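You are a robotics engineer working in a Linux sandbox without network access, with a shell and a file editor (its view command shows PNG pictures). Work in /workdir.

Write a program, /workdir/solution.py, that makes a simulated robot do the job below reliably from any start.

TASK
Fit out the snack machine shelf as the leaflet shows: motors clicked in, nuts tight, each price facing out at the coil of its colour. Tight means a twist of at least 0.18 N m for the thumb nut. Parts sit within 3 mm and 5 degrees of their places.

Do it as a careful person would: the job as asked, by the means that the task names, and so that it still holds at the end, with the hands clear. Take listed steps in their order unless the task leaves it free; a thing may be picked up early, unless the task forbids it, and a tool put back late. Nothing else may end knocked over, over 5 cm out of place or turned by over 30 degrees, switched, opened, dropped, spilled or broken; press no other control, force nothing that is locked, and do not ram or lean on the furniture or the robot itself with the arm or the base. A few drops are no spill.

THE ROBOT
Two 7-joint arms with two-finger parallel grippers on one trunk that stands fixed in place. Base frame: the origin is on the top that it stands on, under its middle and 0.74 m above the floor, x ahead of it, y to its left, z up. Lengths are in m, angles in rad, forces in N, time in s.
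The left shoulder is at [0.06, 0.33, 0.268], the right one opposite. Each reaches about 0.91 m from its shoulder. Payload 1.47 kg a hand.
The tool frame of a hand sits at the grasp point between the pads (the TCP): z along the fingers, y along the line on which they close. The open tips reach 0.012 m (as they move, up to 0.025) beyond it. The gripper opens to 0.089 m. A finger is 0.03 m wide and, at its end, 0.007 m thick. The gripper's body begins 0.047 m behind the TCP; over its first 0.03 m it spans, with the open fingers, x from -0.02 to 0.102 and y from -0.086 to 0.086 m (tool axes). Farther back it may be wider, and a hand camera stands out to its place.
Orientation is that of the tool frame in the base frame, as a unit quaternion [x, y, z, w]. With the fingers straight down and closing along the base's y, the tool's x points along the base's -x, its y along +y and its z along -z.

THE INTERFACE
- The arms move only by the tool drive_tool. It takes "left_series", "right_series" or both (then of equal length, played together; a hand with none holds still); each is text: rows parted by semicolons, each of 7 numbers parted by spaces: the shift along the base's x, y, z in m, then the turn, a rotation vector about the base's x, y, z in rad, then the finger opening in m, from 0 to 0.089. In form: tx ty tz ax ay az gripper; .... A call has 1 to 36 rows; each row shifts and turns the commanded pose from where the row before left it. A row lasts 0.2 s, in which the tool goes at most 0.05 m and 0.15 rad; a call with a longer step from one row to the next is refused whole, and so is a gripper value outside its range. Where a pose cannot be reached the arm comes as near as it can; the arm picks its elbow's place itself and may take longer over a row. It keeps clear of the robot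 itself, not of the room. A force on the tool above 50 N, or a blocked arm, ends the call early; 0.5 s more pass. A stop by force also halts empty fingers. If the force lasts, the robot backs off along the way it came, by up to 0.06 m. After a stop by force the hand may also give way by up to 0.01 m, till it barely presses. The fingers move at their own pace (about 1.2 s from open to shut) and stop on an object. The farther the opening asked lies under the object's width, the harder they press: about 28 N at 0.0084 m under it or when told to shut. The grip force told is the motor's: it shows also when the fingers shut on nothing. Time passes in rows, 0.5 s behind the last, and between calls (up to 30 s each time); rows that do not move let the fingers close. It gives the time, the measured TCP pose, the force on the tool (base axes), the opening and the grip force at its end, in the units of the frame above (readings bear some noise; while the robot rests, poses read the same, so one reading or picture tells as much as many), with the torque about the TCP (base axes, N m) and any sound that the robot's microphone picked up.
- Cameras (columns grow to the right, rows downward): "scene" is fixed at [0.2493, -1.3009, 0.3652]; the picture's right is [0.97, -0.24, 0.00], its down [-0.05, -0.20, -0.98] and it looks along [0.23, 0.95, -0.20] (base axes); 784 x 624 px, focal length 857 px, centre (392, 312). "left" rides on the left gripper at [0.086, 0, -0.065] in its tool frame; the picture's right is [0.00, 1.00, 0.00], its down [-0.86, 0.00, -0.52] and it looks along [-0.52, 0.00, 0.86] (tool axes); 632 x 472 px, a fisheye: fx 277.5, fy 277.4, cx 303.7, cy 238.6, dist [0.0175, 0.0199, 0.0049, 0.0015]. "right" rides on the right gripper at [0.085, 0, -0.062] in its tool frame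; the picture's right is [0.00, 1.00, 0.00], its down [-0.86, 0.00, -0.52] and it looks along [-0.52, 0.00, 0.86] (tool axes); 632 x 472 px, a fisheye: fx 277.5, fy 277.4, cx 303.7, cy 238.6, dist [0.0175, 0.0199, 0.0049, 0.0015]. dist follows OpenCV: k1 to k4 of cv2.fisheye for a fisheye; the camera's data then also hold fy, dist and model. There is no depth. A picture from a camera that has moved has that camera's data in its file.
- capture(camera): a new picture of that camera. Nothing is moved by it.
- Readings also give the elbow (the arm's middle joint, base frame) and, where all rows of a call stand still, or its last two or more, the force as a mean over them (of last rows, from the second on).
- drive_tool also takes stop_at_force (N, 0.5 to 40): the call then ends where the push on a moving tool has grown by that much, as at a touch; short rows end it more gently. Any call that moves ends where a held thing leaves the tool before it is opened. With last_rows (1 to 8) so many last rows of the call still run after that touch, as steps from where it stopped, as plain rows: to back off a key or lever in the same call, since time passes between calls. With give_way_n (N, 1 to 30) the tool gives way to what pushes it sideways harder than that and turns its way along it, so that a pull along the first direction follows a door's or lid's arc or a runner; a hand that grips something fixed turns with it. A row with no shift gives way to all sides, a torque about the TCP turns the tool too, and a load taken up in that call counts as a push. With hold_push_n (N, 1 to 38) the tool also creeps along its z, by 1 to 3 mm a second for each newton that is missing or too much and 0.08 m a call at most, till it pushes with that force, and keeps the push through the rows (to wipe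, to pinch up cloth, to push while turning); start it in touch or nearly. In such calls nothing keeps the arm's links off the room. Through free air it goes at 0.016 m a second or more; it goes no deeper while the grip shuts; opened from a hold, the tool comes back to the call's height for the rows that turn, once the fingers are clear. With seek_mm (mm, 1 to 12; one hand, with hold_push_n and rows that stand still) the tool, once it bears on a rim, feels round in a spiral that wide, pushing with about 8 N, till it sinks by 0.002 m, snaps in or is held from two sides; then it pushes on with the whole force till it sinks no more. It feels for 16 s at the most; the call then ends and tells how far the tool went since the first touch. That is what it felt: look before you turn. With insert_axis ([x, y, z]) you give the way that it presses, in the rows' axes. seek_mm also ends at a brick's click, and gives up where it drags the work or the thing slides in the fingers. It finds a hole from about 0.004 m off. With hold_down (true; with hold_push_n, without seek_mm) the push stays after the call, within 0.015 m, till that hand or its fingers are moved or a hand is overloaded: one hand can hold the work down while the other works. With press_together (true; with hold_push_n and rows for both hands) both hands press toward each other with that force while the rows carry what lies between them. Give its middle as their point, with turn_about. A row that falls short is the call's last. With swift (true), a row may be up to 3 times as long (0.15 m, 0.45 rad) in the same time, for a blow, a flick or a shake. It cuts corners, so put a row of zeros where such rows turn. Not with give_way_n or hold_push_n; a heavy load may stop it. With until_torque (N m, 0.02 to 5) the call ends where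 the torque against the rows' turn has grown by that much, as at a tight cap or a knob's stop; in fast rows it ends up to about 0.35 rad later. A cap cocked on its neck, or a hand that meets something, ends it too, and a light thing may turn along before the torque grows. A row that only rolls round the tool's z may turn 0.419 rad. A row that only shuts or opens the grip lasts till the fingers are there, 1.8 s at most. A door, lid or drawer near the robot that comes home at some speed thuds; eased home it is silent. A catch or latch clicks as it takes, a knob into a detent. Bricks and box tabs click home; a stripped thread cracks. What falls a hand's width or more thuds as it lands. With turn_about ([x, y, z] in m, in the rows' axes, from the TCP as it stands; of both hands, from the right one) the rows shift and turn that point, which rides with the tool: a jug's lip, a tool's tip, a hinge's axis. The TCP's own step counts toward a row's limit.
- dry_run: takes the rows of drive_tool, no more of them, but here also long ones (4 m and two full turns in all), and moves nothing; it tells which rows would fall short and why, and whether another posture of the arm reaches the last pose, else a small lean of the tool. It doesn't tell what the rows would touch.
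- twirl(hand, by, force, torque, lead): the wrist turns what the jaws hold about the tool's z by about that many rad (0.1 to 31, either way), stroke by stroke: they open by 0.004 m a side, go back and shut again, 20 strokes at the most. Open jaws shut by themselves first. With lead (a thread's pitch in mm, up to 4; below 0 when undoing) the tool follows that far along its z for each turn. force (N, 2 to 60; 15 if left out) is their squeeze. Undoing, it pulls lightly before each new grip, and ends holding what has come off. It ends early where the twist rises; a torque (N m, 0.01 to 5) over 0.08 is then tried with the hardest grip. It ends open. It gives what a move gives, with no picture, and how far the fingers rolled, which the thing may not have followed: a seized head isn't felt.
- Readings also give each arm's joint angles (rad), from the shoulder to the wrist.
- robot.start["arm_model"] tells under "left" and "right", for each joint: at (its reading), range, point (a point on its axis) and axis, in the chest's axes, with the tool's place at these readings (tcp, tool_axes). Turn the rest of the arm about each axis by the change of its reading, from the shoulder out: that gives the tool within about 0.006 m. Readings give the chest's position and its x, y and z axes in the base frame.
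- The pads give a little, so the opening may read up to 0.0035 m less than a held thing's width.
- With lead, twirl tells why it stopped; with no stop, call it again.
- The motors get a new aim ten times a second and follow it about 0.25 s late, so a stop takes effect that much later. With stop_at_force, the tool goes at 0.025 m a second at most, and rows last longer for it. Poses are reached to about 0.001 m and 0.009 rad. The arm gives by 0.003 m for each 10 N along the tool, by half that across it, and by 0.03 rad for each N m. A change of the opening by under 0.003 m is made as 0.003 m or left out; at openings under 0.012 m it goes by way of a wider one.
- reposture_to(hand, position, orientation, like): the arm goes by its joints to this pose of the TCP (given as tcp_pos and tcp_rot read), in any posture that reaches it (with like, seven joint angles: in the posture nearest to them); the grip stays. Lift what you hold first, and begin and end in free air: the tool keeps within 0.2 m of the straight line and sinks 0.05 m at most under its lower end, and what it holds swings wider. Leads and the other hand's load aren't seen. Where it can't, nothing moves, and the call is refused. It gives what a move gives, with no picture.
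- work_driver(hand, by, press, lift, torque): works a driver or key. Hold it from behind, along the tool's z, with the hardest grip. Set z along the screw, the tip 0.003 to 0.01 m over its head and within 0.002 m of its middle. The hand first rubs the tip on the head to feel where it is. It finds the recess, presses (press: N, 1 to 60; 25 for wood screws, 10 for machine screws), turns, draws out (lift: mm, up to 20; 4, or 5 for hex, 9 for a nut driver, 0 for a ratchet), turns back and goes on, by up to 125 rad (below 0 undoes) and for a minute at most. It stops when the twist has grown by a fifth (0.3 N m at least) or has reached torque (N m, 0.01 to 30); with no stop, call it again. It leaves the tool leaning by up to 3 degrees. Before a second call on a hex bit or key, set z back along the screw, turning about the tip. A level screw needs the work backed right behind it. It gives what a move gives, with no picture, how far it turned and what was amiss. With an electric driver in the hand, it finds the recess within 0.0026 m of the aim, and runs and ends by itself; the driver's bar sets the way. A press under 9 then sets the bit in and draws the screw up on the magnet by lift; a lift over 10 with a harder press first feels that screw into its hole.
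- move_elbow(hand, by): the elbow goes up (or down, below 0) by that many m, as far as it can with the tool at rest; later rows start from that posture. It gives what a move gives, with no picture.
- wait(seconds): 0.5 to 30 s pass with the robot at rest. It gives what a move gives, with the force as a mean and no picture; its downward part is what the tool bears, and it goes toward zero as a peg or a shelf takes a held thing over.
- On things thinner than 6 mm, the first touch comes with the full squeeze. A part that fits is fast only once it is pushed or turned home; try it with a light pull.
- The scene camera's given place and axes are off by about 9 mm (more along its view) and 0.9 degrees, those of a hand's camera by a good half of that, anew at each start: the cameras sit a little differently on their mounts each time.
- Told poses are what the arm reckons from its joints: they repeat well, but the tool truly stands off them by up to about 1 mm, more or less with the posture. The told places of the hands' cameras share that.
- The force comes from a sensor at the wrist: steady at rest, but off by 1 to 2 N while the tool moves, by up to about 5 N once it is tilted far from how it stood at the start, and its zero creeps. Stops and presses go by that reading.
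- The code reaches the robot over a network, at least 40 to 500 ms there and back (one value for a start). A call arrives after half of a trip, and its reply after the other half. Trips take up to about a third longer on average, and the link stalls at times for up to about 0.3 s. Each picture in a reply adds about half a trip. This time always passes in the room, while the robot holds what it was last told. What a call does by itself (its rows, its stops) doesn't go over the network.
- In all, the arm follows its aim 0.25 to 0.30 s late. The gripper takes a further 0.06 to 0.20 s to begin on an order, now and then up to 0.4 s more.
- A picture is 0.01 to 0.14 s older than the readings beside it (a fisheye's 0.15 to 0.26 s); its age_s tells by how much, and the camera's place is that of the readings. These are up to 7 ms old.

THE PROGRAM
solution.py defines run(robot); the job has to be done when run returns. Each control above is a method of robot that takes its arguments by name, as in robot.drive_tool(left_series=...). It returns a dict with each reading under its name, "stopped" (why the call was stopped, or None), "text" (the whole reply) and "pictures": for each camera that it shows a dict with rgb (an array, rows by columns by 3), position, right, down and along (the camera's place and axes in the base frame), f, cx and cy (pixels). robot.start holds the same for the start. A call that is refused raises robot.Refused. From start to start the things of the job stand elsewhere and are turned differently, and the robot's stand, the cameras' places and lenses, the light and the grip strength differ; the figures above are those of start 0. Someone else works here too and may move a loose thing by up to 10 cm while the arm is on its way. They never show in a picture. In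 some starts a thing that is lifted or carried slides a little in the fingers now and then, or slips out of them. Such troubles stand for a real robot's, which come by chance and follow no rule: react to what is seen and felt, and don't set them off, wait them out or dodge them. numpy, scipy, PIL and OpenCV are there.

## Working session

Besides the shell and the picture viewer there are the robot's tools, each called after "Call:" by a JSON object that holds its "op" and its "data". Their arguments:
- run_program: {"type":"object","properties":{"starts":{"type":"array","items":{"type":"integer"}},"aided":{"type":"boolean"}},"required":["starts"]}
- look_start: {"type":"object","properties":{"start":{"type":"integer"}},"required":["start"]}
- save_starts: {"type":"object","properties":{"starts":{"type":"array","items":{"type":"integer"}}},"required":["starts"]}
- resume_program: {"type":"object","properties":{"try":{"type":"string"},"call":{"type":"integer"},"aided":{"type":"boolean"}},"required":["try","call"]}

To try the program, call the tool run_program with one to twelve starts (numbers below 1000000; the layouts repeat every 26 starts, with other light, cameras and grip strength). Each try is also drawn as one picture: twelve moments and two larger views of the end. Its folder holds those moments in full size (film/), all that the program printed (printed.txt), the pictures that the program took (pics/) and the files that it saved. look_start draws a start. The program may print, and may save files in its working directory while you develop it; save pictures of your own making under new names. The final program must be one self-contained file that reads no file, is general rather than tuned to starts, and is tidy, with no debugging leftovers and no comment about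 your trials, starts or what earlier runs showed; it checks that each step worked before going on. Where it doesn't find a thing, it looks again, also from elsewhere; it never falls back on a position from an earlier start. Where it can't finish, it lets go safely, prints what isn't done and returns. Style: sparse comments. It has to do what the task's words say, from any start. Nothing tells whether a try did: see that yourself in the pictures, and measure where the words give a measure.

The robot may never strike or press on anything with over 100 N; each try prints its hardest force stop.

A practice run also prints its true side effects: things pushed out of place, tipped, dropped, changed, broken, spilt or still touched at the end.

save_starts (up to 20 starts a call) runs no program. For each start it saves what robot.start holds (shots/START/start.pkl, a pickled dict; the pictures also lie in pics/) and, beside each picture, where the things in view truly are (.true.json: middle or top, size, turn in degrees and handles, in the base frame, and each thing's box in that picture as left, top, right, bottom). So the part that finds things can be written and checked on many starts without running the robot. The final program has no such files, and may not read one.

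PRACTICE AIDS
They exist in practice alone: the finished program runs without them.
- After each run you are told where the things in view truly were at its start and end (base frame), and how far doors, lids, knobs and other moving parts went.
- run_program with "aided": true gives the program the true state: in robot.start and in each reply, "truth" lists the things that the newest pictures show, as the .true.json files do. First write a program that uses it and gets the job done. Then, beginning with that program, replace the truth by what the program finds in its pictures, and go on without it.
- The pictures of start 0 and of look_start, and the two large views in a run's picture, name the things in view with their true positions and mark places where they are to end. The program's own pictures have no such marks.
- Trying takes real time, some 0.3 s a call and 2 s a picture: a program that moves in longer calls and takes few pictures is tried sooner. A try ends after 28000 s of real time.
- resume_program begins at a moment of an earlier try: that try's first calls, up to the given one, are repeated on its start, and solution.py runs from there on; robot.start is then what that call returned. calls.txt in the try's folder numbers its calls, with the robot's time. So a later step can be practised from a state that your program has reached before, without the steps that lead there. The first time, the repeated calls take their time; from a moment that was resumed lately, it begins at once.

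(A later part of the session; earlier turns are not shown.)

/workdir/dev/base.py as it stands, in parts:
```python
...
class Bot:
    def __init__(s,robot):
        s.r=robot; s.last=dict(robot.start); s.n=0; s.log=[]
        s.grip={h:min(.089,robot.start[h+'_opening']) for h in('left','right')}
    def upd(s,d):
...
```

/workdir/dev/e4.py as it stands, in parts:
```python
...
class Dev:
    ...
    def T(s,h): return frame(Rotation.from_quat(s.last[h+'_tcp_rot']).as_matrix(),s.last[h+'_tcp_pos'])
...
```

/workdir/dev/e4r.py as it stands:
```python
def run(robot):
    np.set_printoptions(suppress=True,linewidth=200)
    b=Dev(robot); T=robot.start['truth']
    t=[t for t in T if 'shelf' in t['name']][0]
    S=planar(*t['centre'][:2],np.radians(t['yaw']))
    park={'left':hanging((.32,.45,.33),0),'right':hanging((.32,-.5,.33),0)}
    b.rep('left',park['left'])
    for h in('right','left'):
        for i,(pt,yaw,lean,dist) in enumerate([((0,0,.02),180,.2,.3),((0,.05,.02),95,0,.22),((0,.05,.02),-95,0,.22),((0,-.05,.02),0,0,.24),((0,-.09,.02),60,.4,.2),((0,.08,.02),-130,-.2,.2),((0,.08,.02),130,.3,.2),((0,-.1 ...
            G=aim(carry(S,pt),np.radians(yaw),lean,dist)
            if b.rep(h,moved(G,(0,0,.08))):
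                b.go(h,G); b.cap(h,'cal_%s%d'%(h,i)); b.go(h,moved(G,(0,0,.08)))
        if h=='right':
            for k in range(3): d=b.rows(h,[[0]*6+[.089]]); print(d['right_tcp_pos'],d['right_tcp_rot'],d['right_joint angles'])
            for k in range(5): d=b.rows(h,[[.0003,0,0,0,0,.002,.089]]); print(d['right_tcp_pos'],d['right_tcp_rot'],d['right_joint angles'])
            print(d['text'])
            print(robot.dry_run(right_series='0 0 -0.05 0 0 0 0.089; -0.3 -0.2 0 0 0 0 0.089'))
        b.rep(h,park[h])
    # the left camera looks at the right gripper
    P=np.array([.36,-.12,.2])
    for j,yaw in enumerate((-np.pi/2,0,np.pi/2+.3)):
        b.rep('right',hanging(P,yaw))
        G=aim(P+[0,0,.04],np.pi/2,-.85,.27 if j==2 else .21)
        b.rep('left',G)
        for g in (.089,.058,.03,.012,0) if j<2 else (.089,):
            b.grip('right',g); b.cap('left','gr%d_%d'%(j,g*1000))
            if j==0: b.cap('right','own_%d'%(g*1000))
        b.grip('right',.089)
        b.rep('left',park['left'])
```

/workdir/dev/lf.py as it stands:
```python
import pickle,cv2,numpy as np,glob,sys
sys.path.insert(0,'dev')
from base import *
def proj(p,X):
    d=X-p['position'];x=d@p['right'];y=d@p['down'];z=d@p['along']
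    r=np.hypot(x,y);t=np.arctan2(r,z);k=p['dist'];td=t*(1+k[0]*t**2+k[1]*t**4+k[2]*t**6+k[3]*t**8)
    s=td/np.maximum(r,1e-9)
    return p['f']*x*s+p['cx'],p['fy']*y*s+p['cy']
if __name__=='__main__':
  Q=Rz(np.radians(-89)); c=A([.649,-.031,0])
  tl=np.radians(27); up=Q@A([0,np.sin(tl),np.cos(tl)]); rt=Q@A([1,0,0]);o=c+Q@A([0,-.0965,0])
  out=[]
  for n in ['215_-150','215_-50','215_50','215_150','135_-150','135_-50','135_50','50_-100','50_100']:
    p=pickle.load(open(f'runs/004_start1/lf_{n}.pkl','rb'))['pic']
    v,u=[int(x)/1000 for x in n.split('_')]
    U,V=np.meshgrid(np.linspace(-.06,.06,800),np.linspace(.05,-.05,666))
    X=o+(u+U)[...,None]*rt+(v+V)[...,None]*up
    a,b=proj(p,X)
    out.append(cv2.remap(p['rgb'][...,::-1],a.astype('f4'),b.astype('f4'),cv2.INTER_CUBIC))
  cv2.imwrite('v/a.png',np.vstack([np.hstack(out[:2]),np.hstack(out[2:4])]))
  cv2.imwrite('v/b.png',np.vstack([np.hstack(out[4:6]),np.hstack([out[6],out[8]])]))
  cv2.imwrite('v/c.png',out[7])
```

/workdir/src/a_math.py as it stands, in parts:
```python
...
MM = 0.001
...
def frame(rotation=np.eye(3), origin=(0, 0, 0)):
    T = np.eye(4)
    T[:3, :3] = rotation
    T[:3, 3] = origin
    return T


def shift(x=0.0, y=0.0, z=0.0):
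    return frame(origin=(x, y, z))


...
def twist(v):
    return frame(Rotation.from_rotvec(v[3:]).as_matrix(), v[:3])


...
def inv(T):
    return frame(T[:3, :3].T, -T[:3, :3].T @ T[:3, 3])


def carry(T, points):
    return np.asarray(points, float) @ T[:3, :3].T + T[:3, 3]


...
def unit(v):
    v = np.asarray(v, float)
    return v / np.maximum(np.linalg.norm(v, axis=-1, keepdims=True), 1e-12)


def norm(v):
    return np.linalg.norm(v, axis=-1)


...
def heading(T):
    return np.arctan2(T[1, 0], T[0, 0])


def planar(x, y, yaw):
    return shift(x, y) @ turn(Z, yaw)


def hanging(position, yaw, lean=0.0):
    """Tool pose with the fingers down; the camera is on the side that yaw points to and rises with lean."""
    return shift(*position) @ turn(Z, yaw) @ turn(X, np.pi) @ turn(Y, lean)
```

View /workdir/v/a.png

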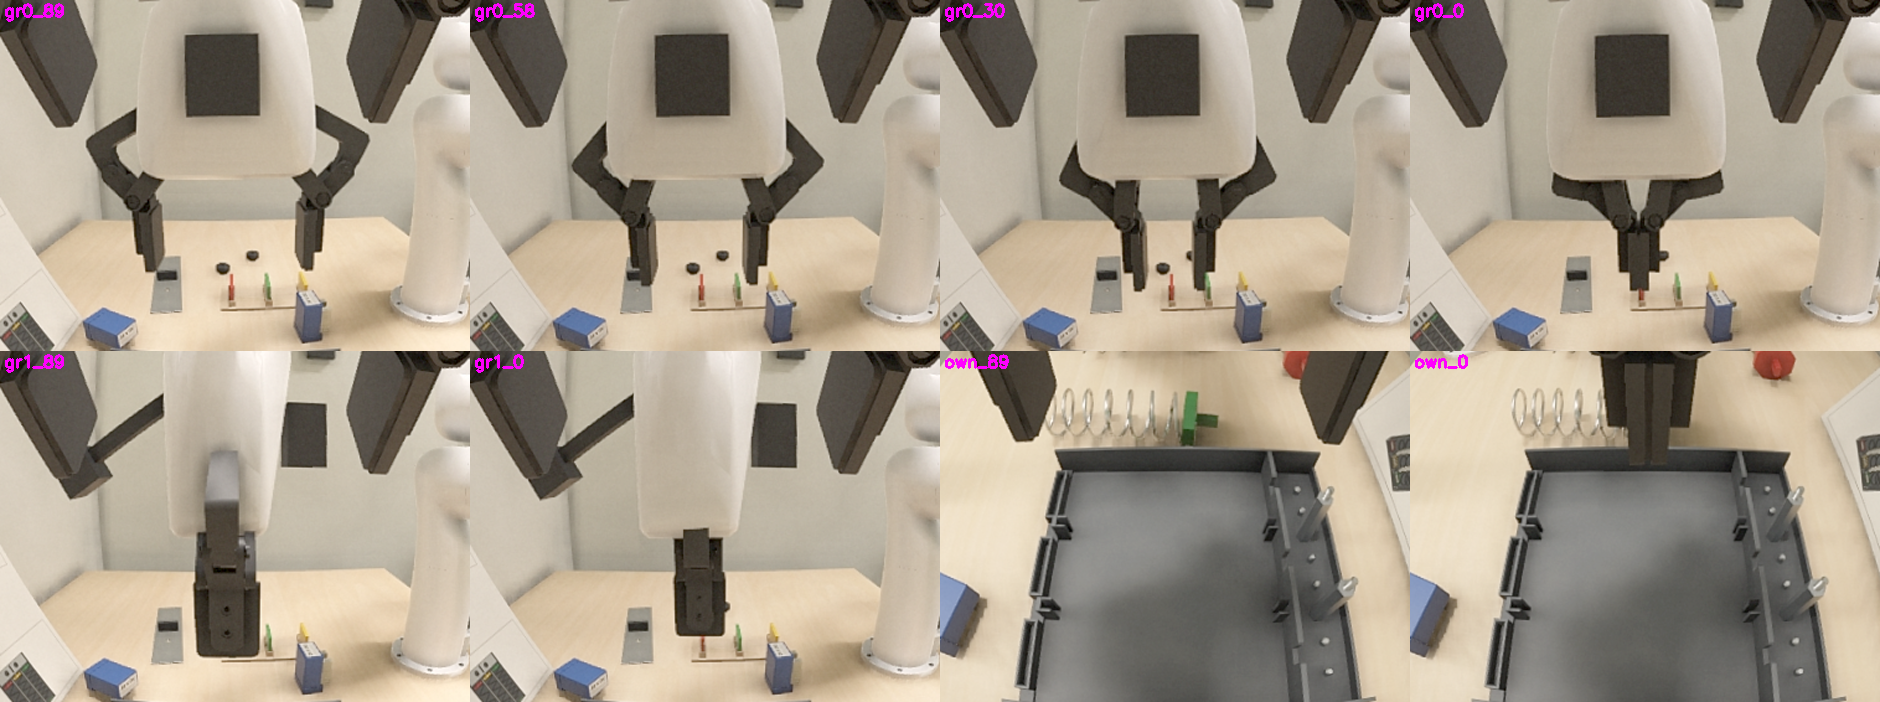

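View /workdir/v/b.png

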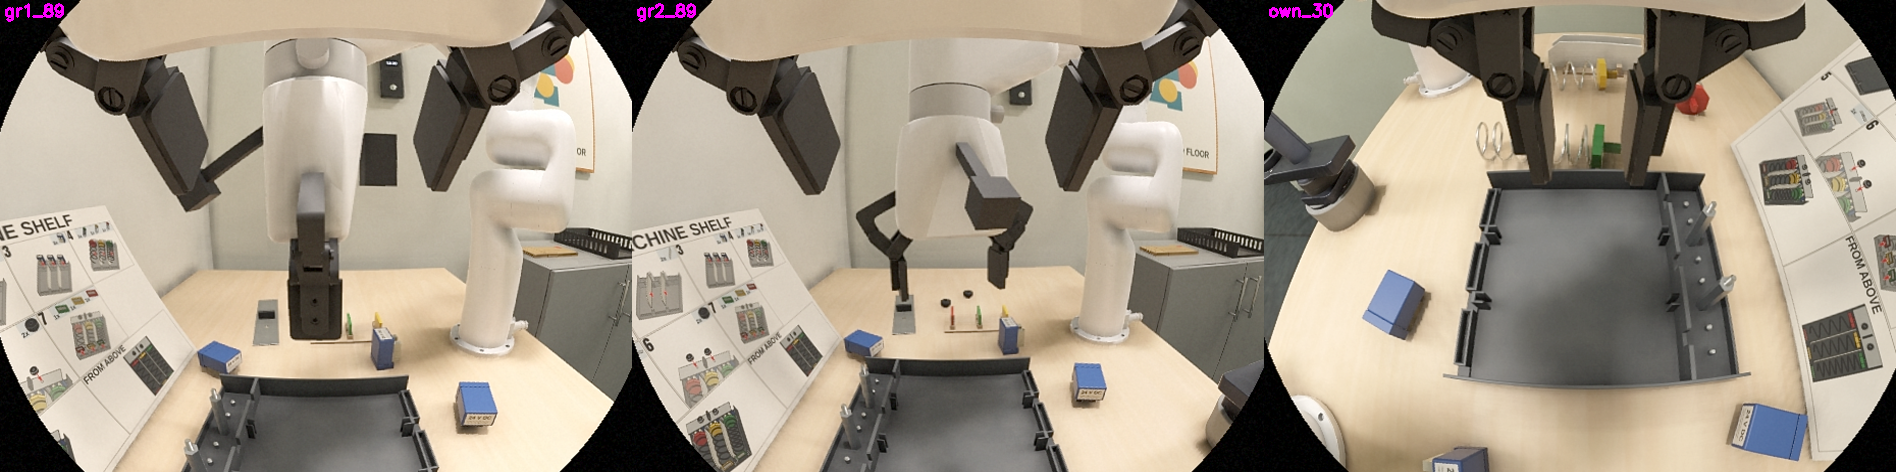

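```bash
cd /workdir; cat > src/b_shape.py <<'E'

# ---------------------------------------------------------------- shapes

class Solid:
    """A convex body, given by its corners in mm."""

    def __init__(self, corners, colour):
        self.corners, self.colour = np.array(corners, float) * MM, colour
        hull = ConvexHull(self.corners)
        self.triangles, self.normals = self.corners[hull.simplices], hull.equations[:, :3]
        first = np.unique(np.round(hull.equations, 6) + 0.0, axis=0, return_index=True)[1]
        self.planes = hull.equations[np.sort(first)]
        on = np.abs(self.corners @ self.planes[:, :3].T + self.planes[:, 3]) < 1e-7
        self.edges = [(*np.flatnonzero(on[:, i] & on[:, j])[:2], i, j)
                      for i, j in itertools.combinations(range(len(self.planes)), 2)
                      if (on[:, i] & on[:, j]).sum() > 1]


def box(xs, ys, zs, colour):
    return Solid(list(itertools.product(xs, ys, zs)), colour)


def prism(outline, axis, span, colour):
    return Solid([np.insert(np.array(p, float), axis, s) for s in span for p in outline], colour)


def ring(radius, count, centre=(0, 0), phase=0.0):
    angles = (np.arange(count) + phase) * 2 * np.pi / count
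    return np.c_[np.cos(angles), np.sin(angles)] * radius + centre


class Shape:
    """Convex solids and a wire, sampled along their edges and over their faces."""

    def __init__(self, solids, step=3.0, wire=None, wire_radius=0.0):
        self.solids = solids
        self.corners = np.vstack([s.corners for s in solids])
        self.planes = np.vstack([s.planes for s in solids])
        self.starts = np.cumsum([0] + [len(s.planes) for s in solids[:-1]])
        self.sample_edges(step * MM)
        self.sample_faces(2 * step * MM)
        self.wire = np.zeros((0, 3)) if wire is None else wire * MM
        self.wire_radius = wire_radius * MM
        self.cloud = np.vstack([self.corners, self.points, self.patches, self.wire])
        self.middle = (self.cloud.min(0) + self.cloud.max(0)) / 2
        self.radius = norm(self.cloud - self.middle).max()

    def sample_edges(self, step):
        rows, offset = [], 0
        for s in self.solids:
            for a, b, i, j in s.edges:
                length = norm(s.corners[a] - s.corners[b])
                count = int(round(length / step)) or int(length > 0.9 * MM)
                rows += [[a + offset, b + offset, (k + 0.5) / count, *s.planes[i, :3], *s.planes[j, :3]]
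                         for k in range(count)]
            offset += len(s.corners)
        rows = np.array(rows)
        a, b = self.corners[rows[:, 0].astype(int)], self.corners[rows[:, 1].astype(int)]
        points, n1, n2 = a + (b - a) * rows[:, 2:3], rows[:, 3:6], rows[:, 6:9]
        bend = (n1 * n2).sum(1, keepdims=True)
        out1, out2, e = unit(n2 - bend * n1), unit(n1 - bend * n2), 0.05 * MM
        flush = [self.inside(points + e * (out - n)) & ~self.inside(points + e * (out + n))
                 for out, n in ((out1, n1), (out2, n2))]
        buried = self.inside(points + e * (n1 - out1)) & self.inside(points + e * (n2 - out2))
        keep = ~(flush[0] | flush[1] | buried)
        self.rows, self.points, self.tangents = rows[keep, :3], points[keep], unit(b - a)[keep]
        self.sides, self.sharp = np.stack([n1, n2], 1)[keep], bend[keep, 0] < 0.8

    def sample_faces(self, step):
        random, found = np.random.default_rng(0), []
        for s in self.solids:
            sides = s.triangles[:, 1:] - s.triangles[:, :1]
            areas = norm(np.cross(sides[:, 0], sides[:, 1])) / 2
            count = int(areas.sum() / step ** 2) + 1
            pick = np.searchsorted(np.cumsum(areas), (np.arange(count) + 0.5) / count * areas.sum())
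            points = np.einsum('nk,nkd->nd', random.dirichlet((1, 1, 1), count), s.triangles[pick])
            found.append(np.c_[points, s.normals[pick], np.full(count, s.colour)])
        found = np.vstack(found)
        found = found[~self.inside(found[:, :3] + 0.05 * MM * found[:, 3:6])]
        self.patches, self.patch_normals, self.patch_colours = found[:, :3], found[:, 3:6], found[:, 6].astype(int)

    def gap(self, points):
        """A lower bound of the distance from each point to the solids; negative inside."""
        heights = points @ self.planes[:, :3].T + self.planes[:, 3]
        return np.maximum.reduceat(heights, self.starts, axis=1).min(1)

    def inside(self, points):
        return self.gap(points) < 0

    def hides(self, eye, points, grown=-0.06 * MM):
        near = self.planes[:, :3] @ eye + self.planes[:, 3] - grown
        far = points @ self.planes[:, :3].T + self.planes[:, 3] - grown
        cut = near / np.where(np.abs(near - far) < 1e-12, 1e-12, near - far)
        enter = np.where(near > 0, np.where(far > 0, 2.0, cut), 0.0)
        leave = np.where((near <= 0) & (far > 0), cut, 1.0)
        return (np.maximum.reduceat(enter, self.starts, axis=1) < np.minimum.reduceat(leave, self.starts, axis=1)).any(1)

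E
cat > dev/rect.py <<'E'
import sys,pickle,cv2,numpy as np
sys.path.insert(0,'/workdir/dev')
exec(open('/workdir/src/a_math.py').read())
from lf import proj
def rect(D,T,xr,yr,sc,gam=.6,grid=10):
    U,V=np.meshgrid(np.arange(xr[0],xr[1],1/sc),np.arange(yr[1],yr[0],-1/sc))
    a,b=proj(D['pic'],carry(T,np.dstack([U,V,0*U])*MM))
    im=cv2.remap(D['pic']['rgb'][...,::-1],a.astype('f4'),b.astype('f4'),cv2.INTER_CUBIC)
    im=(255*(im/255.)**gam).astype('u1')
    for x in range(int(np.ceil(xr[0]/grid))*grid,int(xr[1]),grid):
        for y in range(int(np.ceil(yr[0]/grid))*grid,int(yr[1]),grid):
            cv2.circle(im,(int((x-xr[0])*sc),int((yr[1]-y)*sc)),1,(0,0,255) if x%50 and y%50 else (0,255,0),-1)
    return im
if __name__=='__main__':
    S=planar(.388,-.215,np.radians(-96))
    L=lambda n:pickle.load(open(f'runs/005_start2/{n}.pkl','rb'))
    cv2.imwrite('v/a.png',np.hstack([rect(L('top'),S@shift(0,0,z),(-125,125),(-140,140),3.4) for z in(.004,.036)]))
E
python3 dev/rect.py
```

```text
(no output)
```

View /workdir/v/a.png

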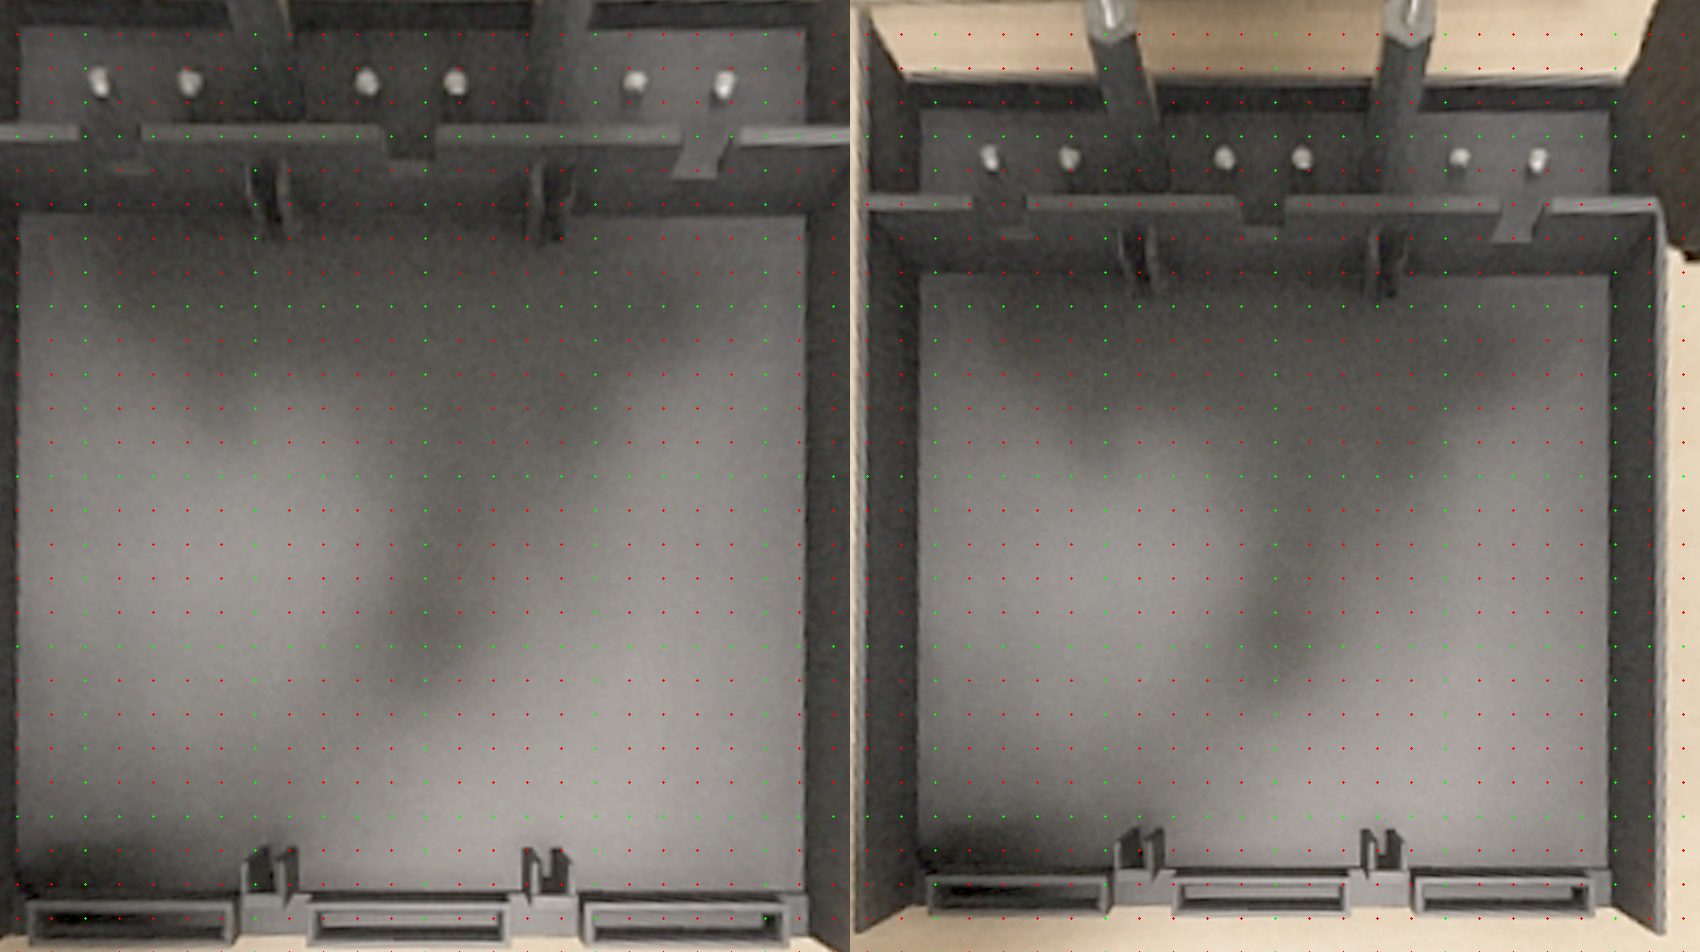

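```bash
cd /workdir; cat > dev/meas.py <<'E'
"""dev: joint fit of camera corrections, object poses and dimensions"""
import sys,pickle,glob
exec(open('/workdir/src/a_math.py').read()); exec(open('/workdir/src/b_shape.py').read())
np.set_printoptions(suppress=True,precision=2,linewidth=200)
MOUNT=frame(Rotation.from_matrix(np.array([[0,1,0],[-.856,0,-.517],[-.517,0,.856]]).T).as_matrix(),(.0862,0,-.0652))
def fingers(op):
    o=op*500; S=[]
    for s in(1,-1):
        S.append(box((-17,17),(s*(o-2),s*(o+17)),(-50,28 if op<.07 else 16),0))
        S.append(box((-20,20),(s*(o-8),s*90),(-75,-22),0))
    S.append(box((-30,30),(-90,90),(-120,-48),0))
    return Shape(S,20)
class V:
    def __init__(s,f,mode='cam'):
        D=pickle.load(open(f,'rb'));p=D['pic'];s.p=p;s.name=f.split('/')[-1][:-4];L=D['last']
        s.hand=D.get('hand') or min(('left','right'),key=lambda h:norm(np.array(L[h+'_tcp_pos'])-p['position']))
        s.key=f.split('/')[-2]+s.hand;s.L=L
        s.told=frame(Rotation.from_matrix(np.c_[p['right'],p['down'],p['along']]).as_matrix(),p['position'])
        s.tool=frame((s.told@inv(MOUNT))[:3,:3],L[s.hand+'_tcp_pos'])
        if mode=='tcp': s.told=s.tool@MOUNT
        s.im=cv2.GaussianBlur(p['rgb'].astype('f4'),(0,0),.6); s.op=L[s.hand+'_opening']; s.fing=fingers(s.op); s.truth=D['truth']
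        s.noise=np.zeros(6)
    def proj(s,P):
        p=s.p;r=np.hypot(P[:,0],P[:,1]);t=np.arctan2(r,P[:,2]);k=p['dist'];q=t*t
        f=t*(1+q*(k[0]+q*(k[1]+q*(k[2]+q*k[3]))))/np.maximum(r,1e-9)
        return np.c_[p['f']*P[:,0]*f+p['cx'],p['fy']*P[:,1]*f+p['cy']]
def visible(v,sh,C,mask=True,occ=()):
    eye=inv(C)[:3,3]; face=np.einsum('nkd,nd->nk',sh.sides,unit(eye-sh.points))>0.02
    ok=np.where(sh.sharp,face.any(1),face.sum(1)==1); i=np.flatnonzero(ok)
    i=i[~sh.hides(eye,sh.points[i])]
    P=carry(C,sh.points[i]);u=v.proj(P)
    k=(u[:,0]>6)&(u[:,0]<625)&(u[:,1]>6)&(u[:,1]<465)&(np.hypot(u[:,0]-304,u[:,1]-238)<300)
    if mask: k&=~v.fing.hides(MOUNT[:3,3],carry(MOUNT,P))
    for o,Co in occ: k&=~o.hides(inv(Co)[:3,3],carry(inv(Co),P))
    return i[k],face.sum(1)[i[k]]==1
def search(v,u,t,reach):
    n=np.c_[-t[:,1],t[:,0]]; d=np.arange(-reach-1,reach+1.01,.5); pr=0
    for a in(-1.2,0,1.2):
        g=(u+a*t)[:,None]+d[:,None]*n[:,None]
        pr=pr+cv2.remap(v.im,g[...,0].astype('f4'),g[...,1].astype('f4'),cv2.INTER_CUBIC)/3
    m=norm(pr[:,2:]-pr[:,:-2]); d=d[1:-1]; lev=pr[:,1:-1].mean(2)
    pk=(m[:,1:-1]>=m[:,2:])&(m[:,1:-1]>m[:,:-2])
    sc=np.where(pk,np.sqrt(m[:,1:-1])*np.exp(-.5*(d[1:-1]/(.8*reach))**2),0); j=sc.argmax(1)+1; r=np.arange(len(u))
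    a,b,c=m[r,j-1],m[r,j],m[r,j+1]
    off=d[j]+.25*(a-c)/np.minimum(a-2*b+c,-1e-6)
    w=np.clip((b-4)/14,0,1)*(sc.max(1)>0)
    return n,np.where(w>0,off,0),w
CORR={}
def cam(v): return v.told@twist(CORR.setdefault(v.key,np.zeros(6)))@twist(v.noise)
def solve(items,dims,free,reaches,cal=True,nz=(.3e-3,1e-3),verbose=True,prior=5.):
    """items: dicts with make(dims)->Shape, T, views, dof (6 sigmas), optional held"""
    views=list({id(v):v for it in items for v in it['views']}.values()); keys=sorted({v.key for v in views}); d0=dict(dims)
    for reach in reaches:
        N=len(free)+6*(len(items)+len(keys)+len(views)); rowsJ=[];R=[];W=[];who=[]
        cache={}
        for a,it in enumerate(items):
            if it['make'] not in cache:
                sh=it['make'](dims); dC=[]
                for f in free:
                    d2=dict(dims);d2[f]+=.01;dC.append((it['make'](d2,True)-sh.corners)/.01)
                cache[it['make']]=sh,np.array(dC).reshape(len(free),len(sh.corners),3)
            sh,dC=cache[it['make']]; ia,ib,tt=sh.rows[:,0].astype(int),sh.rows[:,1].astype(int),sh.rows[:,2:3]
            dP=dC[:,ia]*(1-tt)+dC[:,ib]*tt
            for v in it['views']:
                C=inv(cam(v))@(it['T'] if 'held' not in it else it['held'](v)@it['T']); i,sil=visible(v,sh,C,it.get('mask',True))
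                if it.get('sil'): i=i[sil]
                if 'only' in it: i=i[it['only'](sh,i)]
                if not len(i): continue
                P=carry(C,sh.points[i]);u=v.proj(P);t=unit(v.proj(P+1e-4*sh.tangents[i]@C[:3,:3].T)-u)
                n,off,w=search(v,u,t,reach)
                g=np.stack([((v.proj(P+1e-5*e)-u)*n).sum(1)/1e-5 for e in np.eye(3)],1); go=g@C[:3,:3]
                J=np.zeros((len(i),N)); J[:,:len(free)]=np.einsum('fnd,nd->nf',dP[:,i],go)
                o=len(free)+6*a; J[:,o:o+6]=np.c_[go,np.cross(sh.points[i],go)]
                Jc=-np.c_[g,np.cross(P,g)]
                o=len(free)+6*(len(items)+keys.index(v.key)); J[:,o:o+6]=Jc
                if 'held' not in it or it.get('noisy'): o=len(free)+6*(len(items)+len(keys)+views.index(v)); J[:,o:o+6]=Jc
                rowsJ.append(J);R.append(off);W.append(w);who+=[v.name]*len(i)
        J=np.vstack(rowsJ);R=np.concatenate(R);W=np.concatenate(W)
        sig=np.r_[[prior]*len(free),*[np.maximum(it['dof'],1e-8) for it in items],*[[.01]*3+[.02]*3 if cal else [1e-8]*6]*len(keys),*[[nz[0]]*3+[nz[1]]*3]*len(views)]
        x0=np.r_[[dims[f]-d0[f] for f in free],np.zeros(6*len(items)),*[CORR[k]*cal for k in keys],*[v.noise for v in views]]
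        x=np.zeros(N)
        for k in range(6):
            r=R-J@x; c=max(.5,reach*.5*.75**k); w=W/(1+(r/c)**2)**2/2
            H=(J*w[:,None]).T@J+np.diag(sig**-2.); x=np.linalg.solve(H,(J*w[:,None]).T@R-x0*sig**-2.)
        for a,f in enumerate(free): dims[f]+=x[a]
        y=x[len(free):].reshape(-1,6)
        for a,it in enumerate(items): it['T']=it['T']@twist(y[a])
        for a,k in enumerate(keys): CORR[k]=CORR[k]+y[len(items)+a]
        for a,v in enumerate(views): v.noise=v.noise+y[len(items)+len(keys)+a]
    r=R-J@x; sd=np.sqrt(np.diag(np.linalg.inv(H)))
    if verbose:
        print('n',len(r),'strong',(W>.5).mean().round(2),'median |r|',np.median(abs(r[W>.5])).round(3),'inl',(abs(r[W>.5])<.6).mean().round(2))
        print(' '.join('%s=%.2f(%.2f)'%(f,dims[f],sd[a]) for a,f in enumerate(free)))
        for k in keys: print(k,CORR[k]*1000)
        print('noise rms',np.sqrt(np.mean([v.noise**2 for v in views],0))*1000)
def overlay(v,items,dims,zoom=3,size=(600,450),centre=None,gam=.6):
    U=[]
    for it in items:
        if v not in it['views']: continue
        sh=it['make'](dims);C=inv(cam(v))@(it['T'] if 'held' not in it else it['held'](v)@it['T']); i,_=visible(v,sh,C,it.get('mask',True)); U.append(v.proj(carry(C,sh.points[i])))
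        if len(sh.wire): U.append(v.proj(carry(C,sh.wire)))
        if centre is not None and len(centre)==3: centre=v.proj(carry(C,[np.array(centre)*MM]))[0]
    U=np.vstack(U); c=U.mean(0) if centre is None else np.array(centre)
    M=np.array([[-zoom,0,size[0]/2+zoom*c[0]],[0,-zoom,size[1]/2+zoom*c[1]]])
    im=cv2.warpAffine(v.p['rgb'][...,::-1],M,size,flags=cv2.INTER_CUBIC); im=(255*(im/255.)**gam).astype('u1')
    for p in U@M[:,:2].T+M[:,2]: cv2.circle(im,(int(p[0]*16),int(p[1]*16)),14,(0,0,255),-1,cv2.LINE_AA,4)
    cv2.putText(im,v.name,(4,16),0,.55,(255,0,255),2)
    return im
def tile(L,cols,out):
    L=list(L)
    while len(L)%cols: L.append(L[0]*0)
    cv2.imwrite(out,np.vstack([np.hstack(L[i:i+cols]) for i in range(0,len(L),cols)]))
class Lazy:
    def __init__(s,c,col=0): s.corners=np.array(c,float)*MM
def maker(fn,step=3.):
    def make(d,corners=False):
        if corners:
            global Solid
            K=Solid; Solid=Lazy
            try: return np.vstack([s.corners for s in fn(type('D',(),d))])
            finally: Solid=K
        return Shape(fn(type('D',(),d)),step)
    return make
def truthT(v,name,k=0):
    t=[t for t in v.truth if name in t['name']][k]; return planar(*t['centre'][:2],np.radians(t['yaw']))
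E
cat > dev/m1.py <<'E'
exec(open('/workdir/dev/meas.py').read())
vs=[V(f) for f in sorted(glob.glob('runs/007_start20/cal_*.pkl'))]
def coarse(d):
    S=[box((s*d.xi,s*d.xo),(-d.yo,d.yo),(0,d.hw),0) for s in(1,-1)]
    S+=[box((-d.xi,d.xi),(-d.yo,d.yo),(0,d.fl),0)]
    return S
dims=dict(xi=108,xo=111,yo=126,hw=38,fl=8)
it=dict(make=maker(coarse,4),T=planar(.37,-.1,-np.pi/2),views=vs,dof=[.002,.002,0,0,0,.01],sil=True)
solve([it],dims,['hw'],[20,15,10,8,6,4,3])
it['sil']=False
solve([it],dims,['hw','fl','xi'],[4,3,2,2])
print(it['T'][:3,3],np.degrees(heading(it['T'])))
pickle.dump((CORR,it['T']),open('dev/m1.pkl','wb'))
tile([overlay(vs[k],[it],dims,1.6,(620,560)) for k in(0,1,4,9,10,13)],3,'v/a.png')
E
python3 dev/m1.py
```

```text
n 5538 strong 0.92 median |r| 0.193 inl 0.72
hw=38.97(0.10)
007_start20left [-5.67  7.28  0.71  1.84  5.64 11.42]
007_start20right [ 0.63 -4.01  0.12  1.78 -0.72 -4.47]
noise rms [0.17 0.19 0.16 0.53 0.54 0.18]
n 6945 strong 0.9 median |r| 0.147 inl 0.78
hw=37.30(0.62) fl=5.90(0.63) xi=108.21(0.04)
007_start20left [-5.51  6.54  2.22  1.99  5.77 10.  ]
007_start20right [ 0.6  -4.53  1.61  2.48 -0.02 -5.3 ]
noise rms [0.18 0.15 0.15 0.45 0.52 0.2 ]
[ 0.37 -0.1  -0.  ] -90.02925242548164
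```

View /workdir/v/a.png

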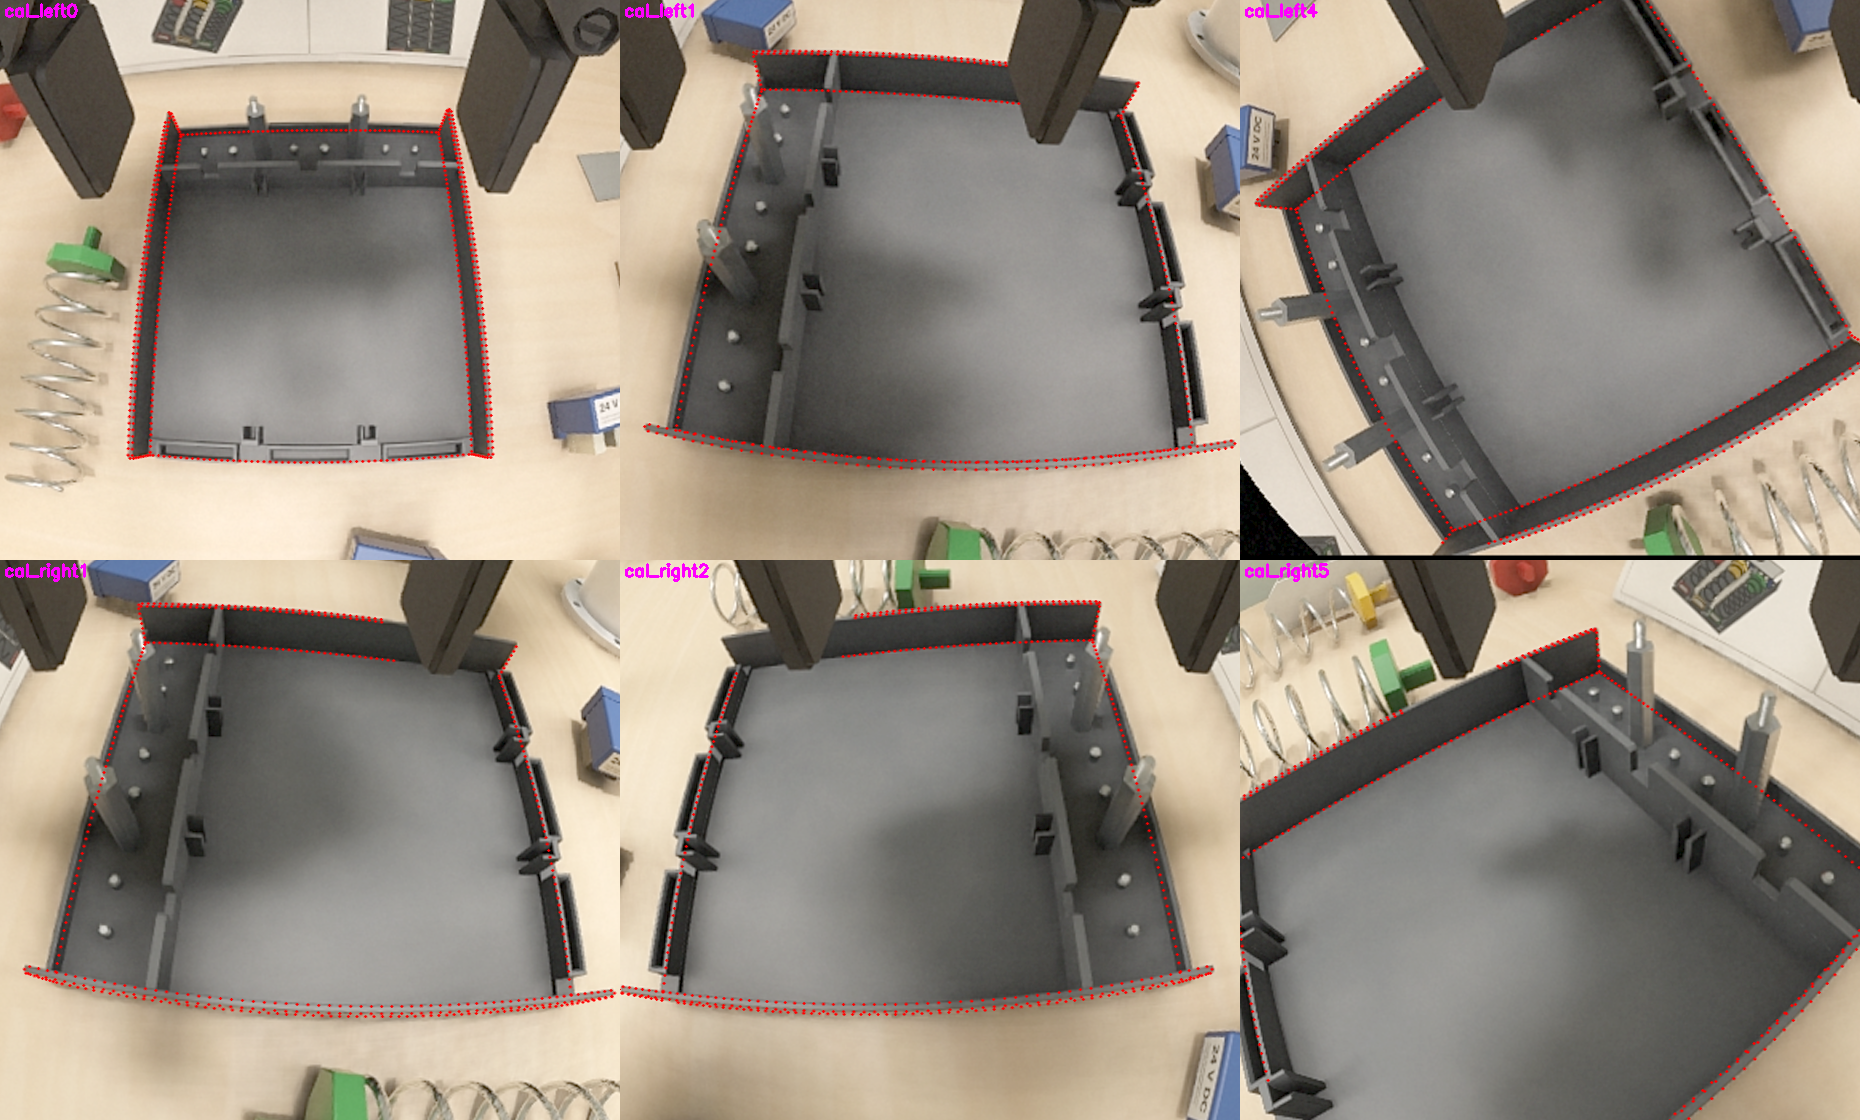

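```bash
cd /workdir; cat >> dev/meas.py <<'E'
def rect(v,T,xr,yr,sc,gam=.6,grid=10,label=''):
    U,W=np.meshgrid(np.arange(xr[0],xr[1],1/sc),np.arange(yr[1],yr[0],-1/sc))
    u=v.proj(carry(inv(cam(v))@T,np.dstack([U,W,0*U]).reshape(-1,3)*MM)).reshape(*U.shape,2).astype('f4')
    im=cv2.remap(v.p['rgb'][...,::-1],u[...,0],u[...,1],cv2.INTER_CUBIC)
    im=(255*(im/255.)**gam).astype('u1')
    for x in range(int(np.ceil(xr[0]/grid))*grid,int(xr[1]),grid):
        cv2.putText(im,str(x),(int((x-xr[0])*sc)-10,im.shape[0]-3),0,.35,(0,255,255),1)
        for y in range(int(np.ceil(yr[0]/grid))*grid,int(yr[1]),grid):
            cv2.circle(im,(int((x-xr[0])*sc),int((yr[1]-y)*sc)),1,(0,0,255),-1)
            cv2.putText(im,str(y),(0,int((yr[1]-y)*sc)+4),0,.35,(0,255,255),1)
    cv2.putText(im,v.name+label,(30,16),0,.55,(255,0,255),2)
    return im
XZ=frame(np.array([[1,0,0],[0,0,-1],[0,1,0]]))  # picture plane x,z
YZ=frame(np.array([[0,0,1],[1,0,0],[0,1,0]]))
E
cat > dev/m2.py <<'E'
exec(open('/workdir/dev/meas.py').read())
C,T=pickle.load(open('dev/m1.pkl','rb'));CORR.update(C)
vs=[V(f) for f in sorted(glob.glob('runs/007_start20/cal_*.pkl'))]
ws={n:V(f'runs/005_start2/{n}.pkl') for n in 'top backL backR backlow backlowR front frontR frontlow side sideback frontin'.split()}
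def coarse(d):
    S=[box((s*d.xi,s*d.xo),(-d.yo,d.yo),(0,d.hw),0) for s in(1,-1)]
    S+=[box((-d.xi,d.xi),(-d.yo,d.yo),(0,d.fl),0)]
    return S
dims=dict(xi=108,xo=111,yo=126,hw=36,fl=4.5)
mk=maker(coarse,4)
it=dict(make=mk,T=planar(.388,-.215,np.radians(-96)),views=list(ws.values()),dof=[.002,.002,0,0,0,.01],sil=True)
solve([it],dims,[],[30,25,20,15,10,8,6,4,3]); it['sil']=False
solve([it],dims,[],[4,3,2])
print(it['T'][:3,3],np.degrees(heading(it['T'])))
pickle.dump((CORR,T,it['T']),open('dev/m2.pkl','wb'))
S=it['T']
L=[rect(ws['frontR'],S@shift(0,0,.018),(10,120),(-132,-92),8,label=' z18'),rect(ws['backR'],S@shift(0,0,.034),(10,120),(55,95),8,label=' z34'),
   rect(ws['backlow'],S@shift(0,.070,0)@XZ,(-55,55),(0,40),8,label=' y70'),rect(ws['backR'],S@shift(0,0,.005),(10,120),(90,130),8,label=' z5'),
   rect(ws['side'],S@shift(.043,0,0)@YZ,(-160,-50),(-2,38),8,label=' x43'),rect(ws['sideback'],S@shift(.037,0,0)@YZ,(40,150),(45,85),8,label=' x37'),
   rect(ws['frontin'],S@shift(0,-.115,0)@XZ,(-20,90),(-2,38),8,label=' y-115'),rect(ws['sideback'],S@shift(.043,0,0)@YZ,(40,150),(0,40),8,label=' x43')]
tile(L,2,'v/a.png')
E
python3 dev/m2.py
```

```text
n 2469 strong 0.81 median |r| 0.183 inl 0.81

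005_start2right [-4.31 -1.29 16.23 -2.68 -0.49 -1.71]
noise rms [0.06 0.17 0.13 0.43 0.21 0.12]
n 3278 strong 0.81 median |r| 0.172 inl 0.81

005_start2right [-4.17 -1.28 16.34 -2.98 -0.78 -2.05]
noise rms [0.07 0.12 0.13 0.2  0.18 0.14]
[ 0.39 -0.22  0.  ] -96.09839123911433
```

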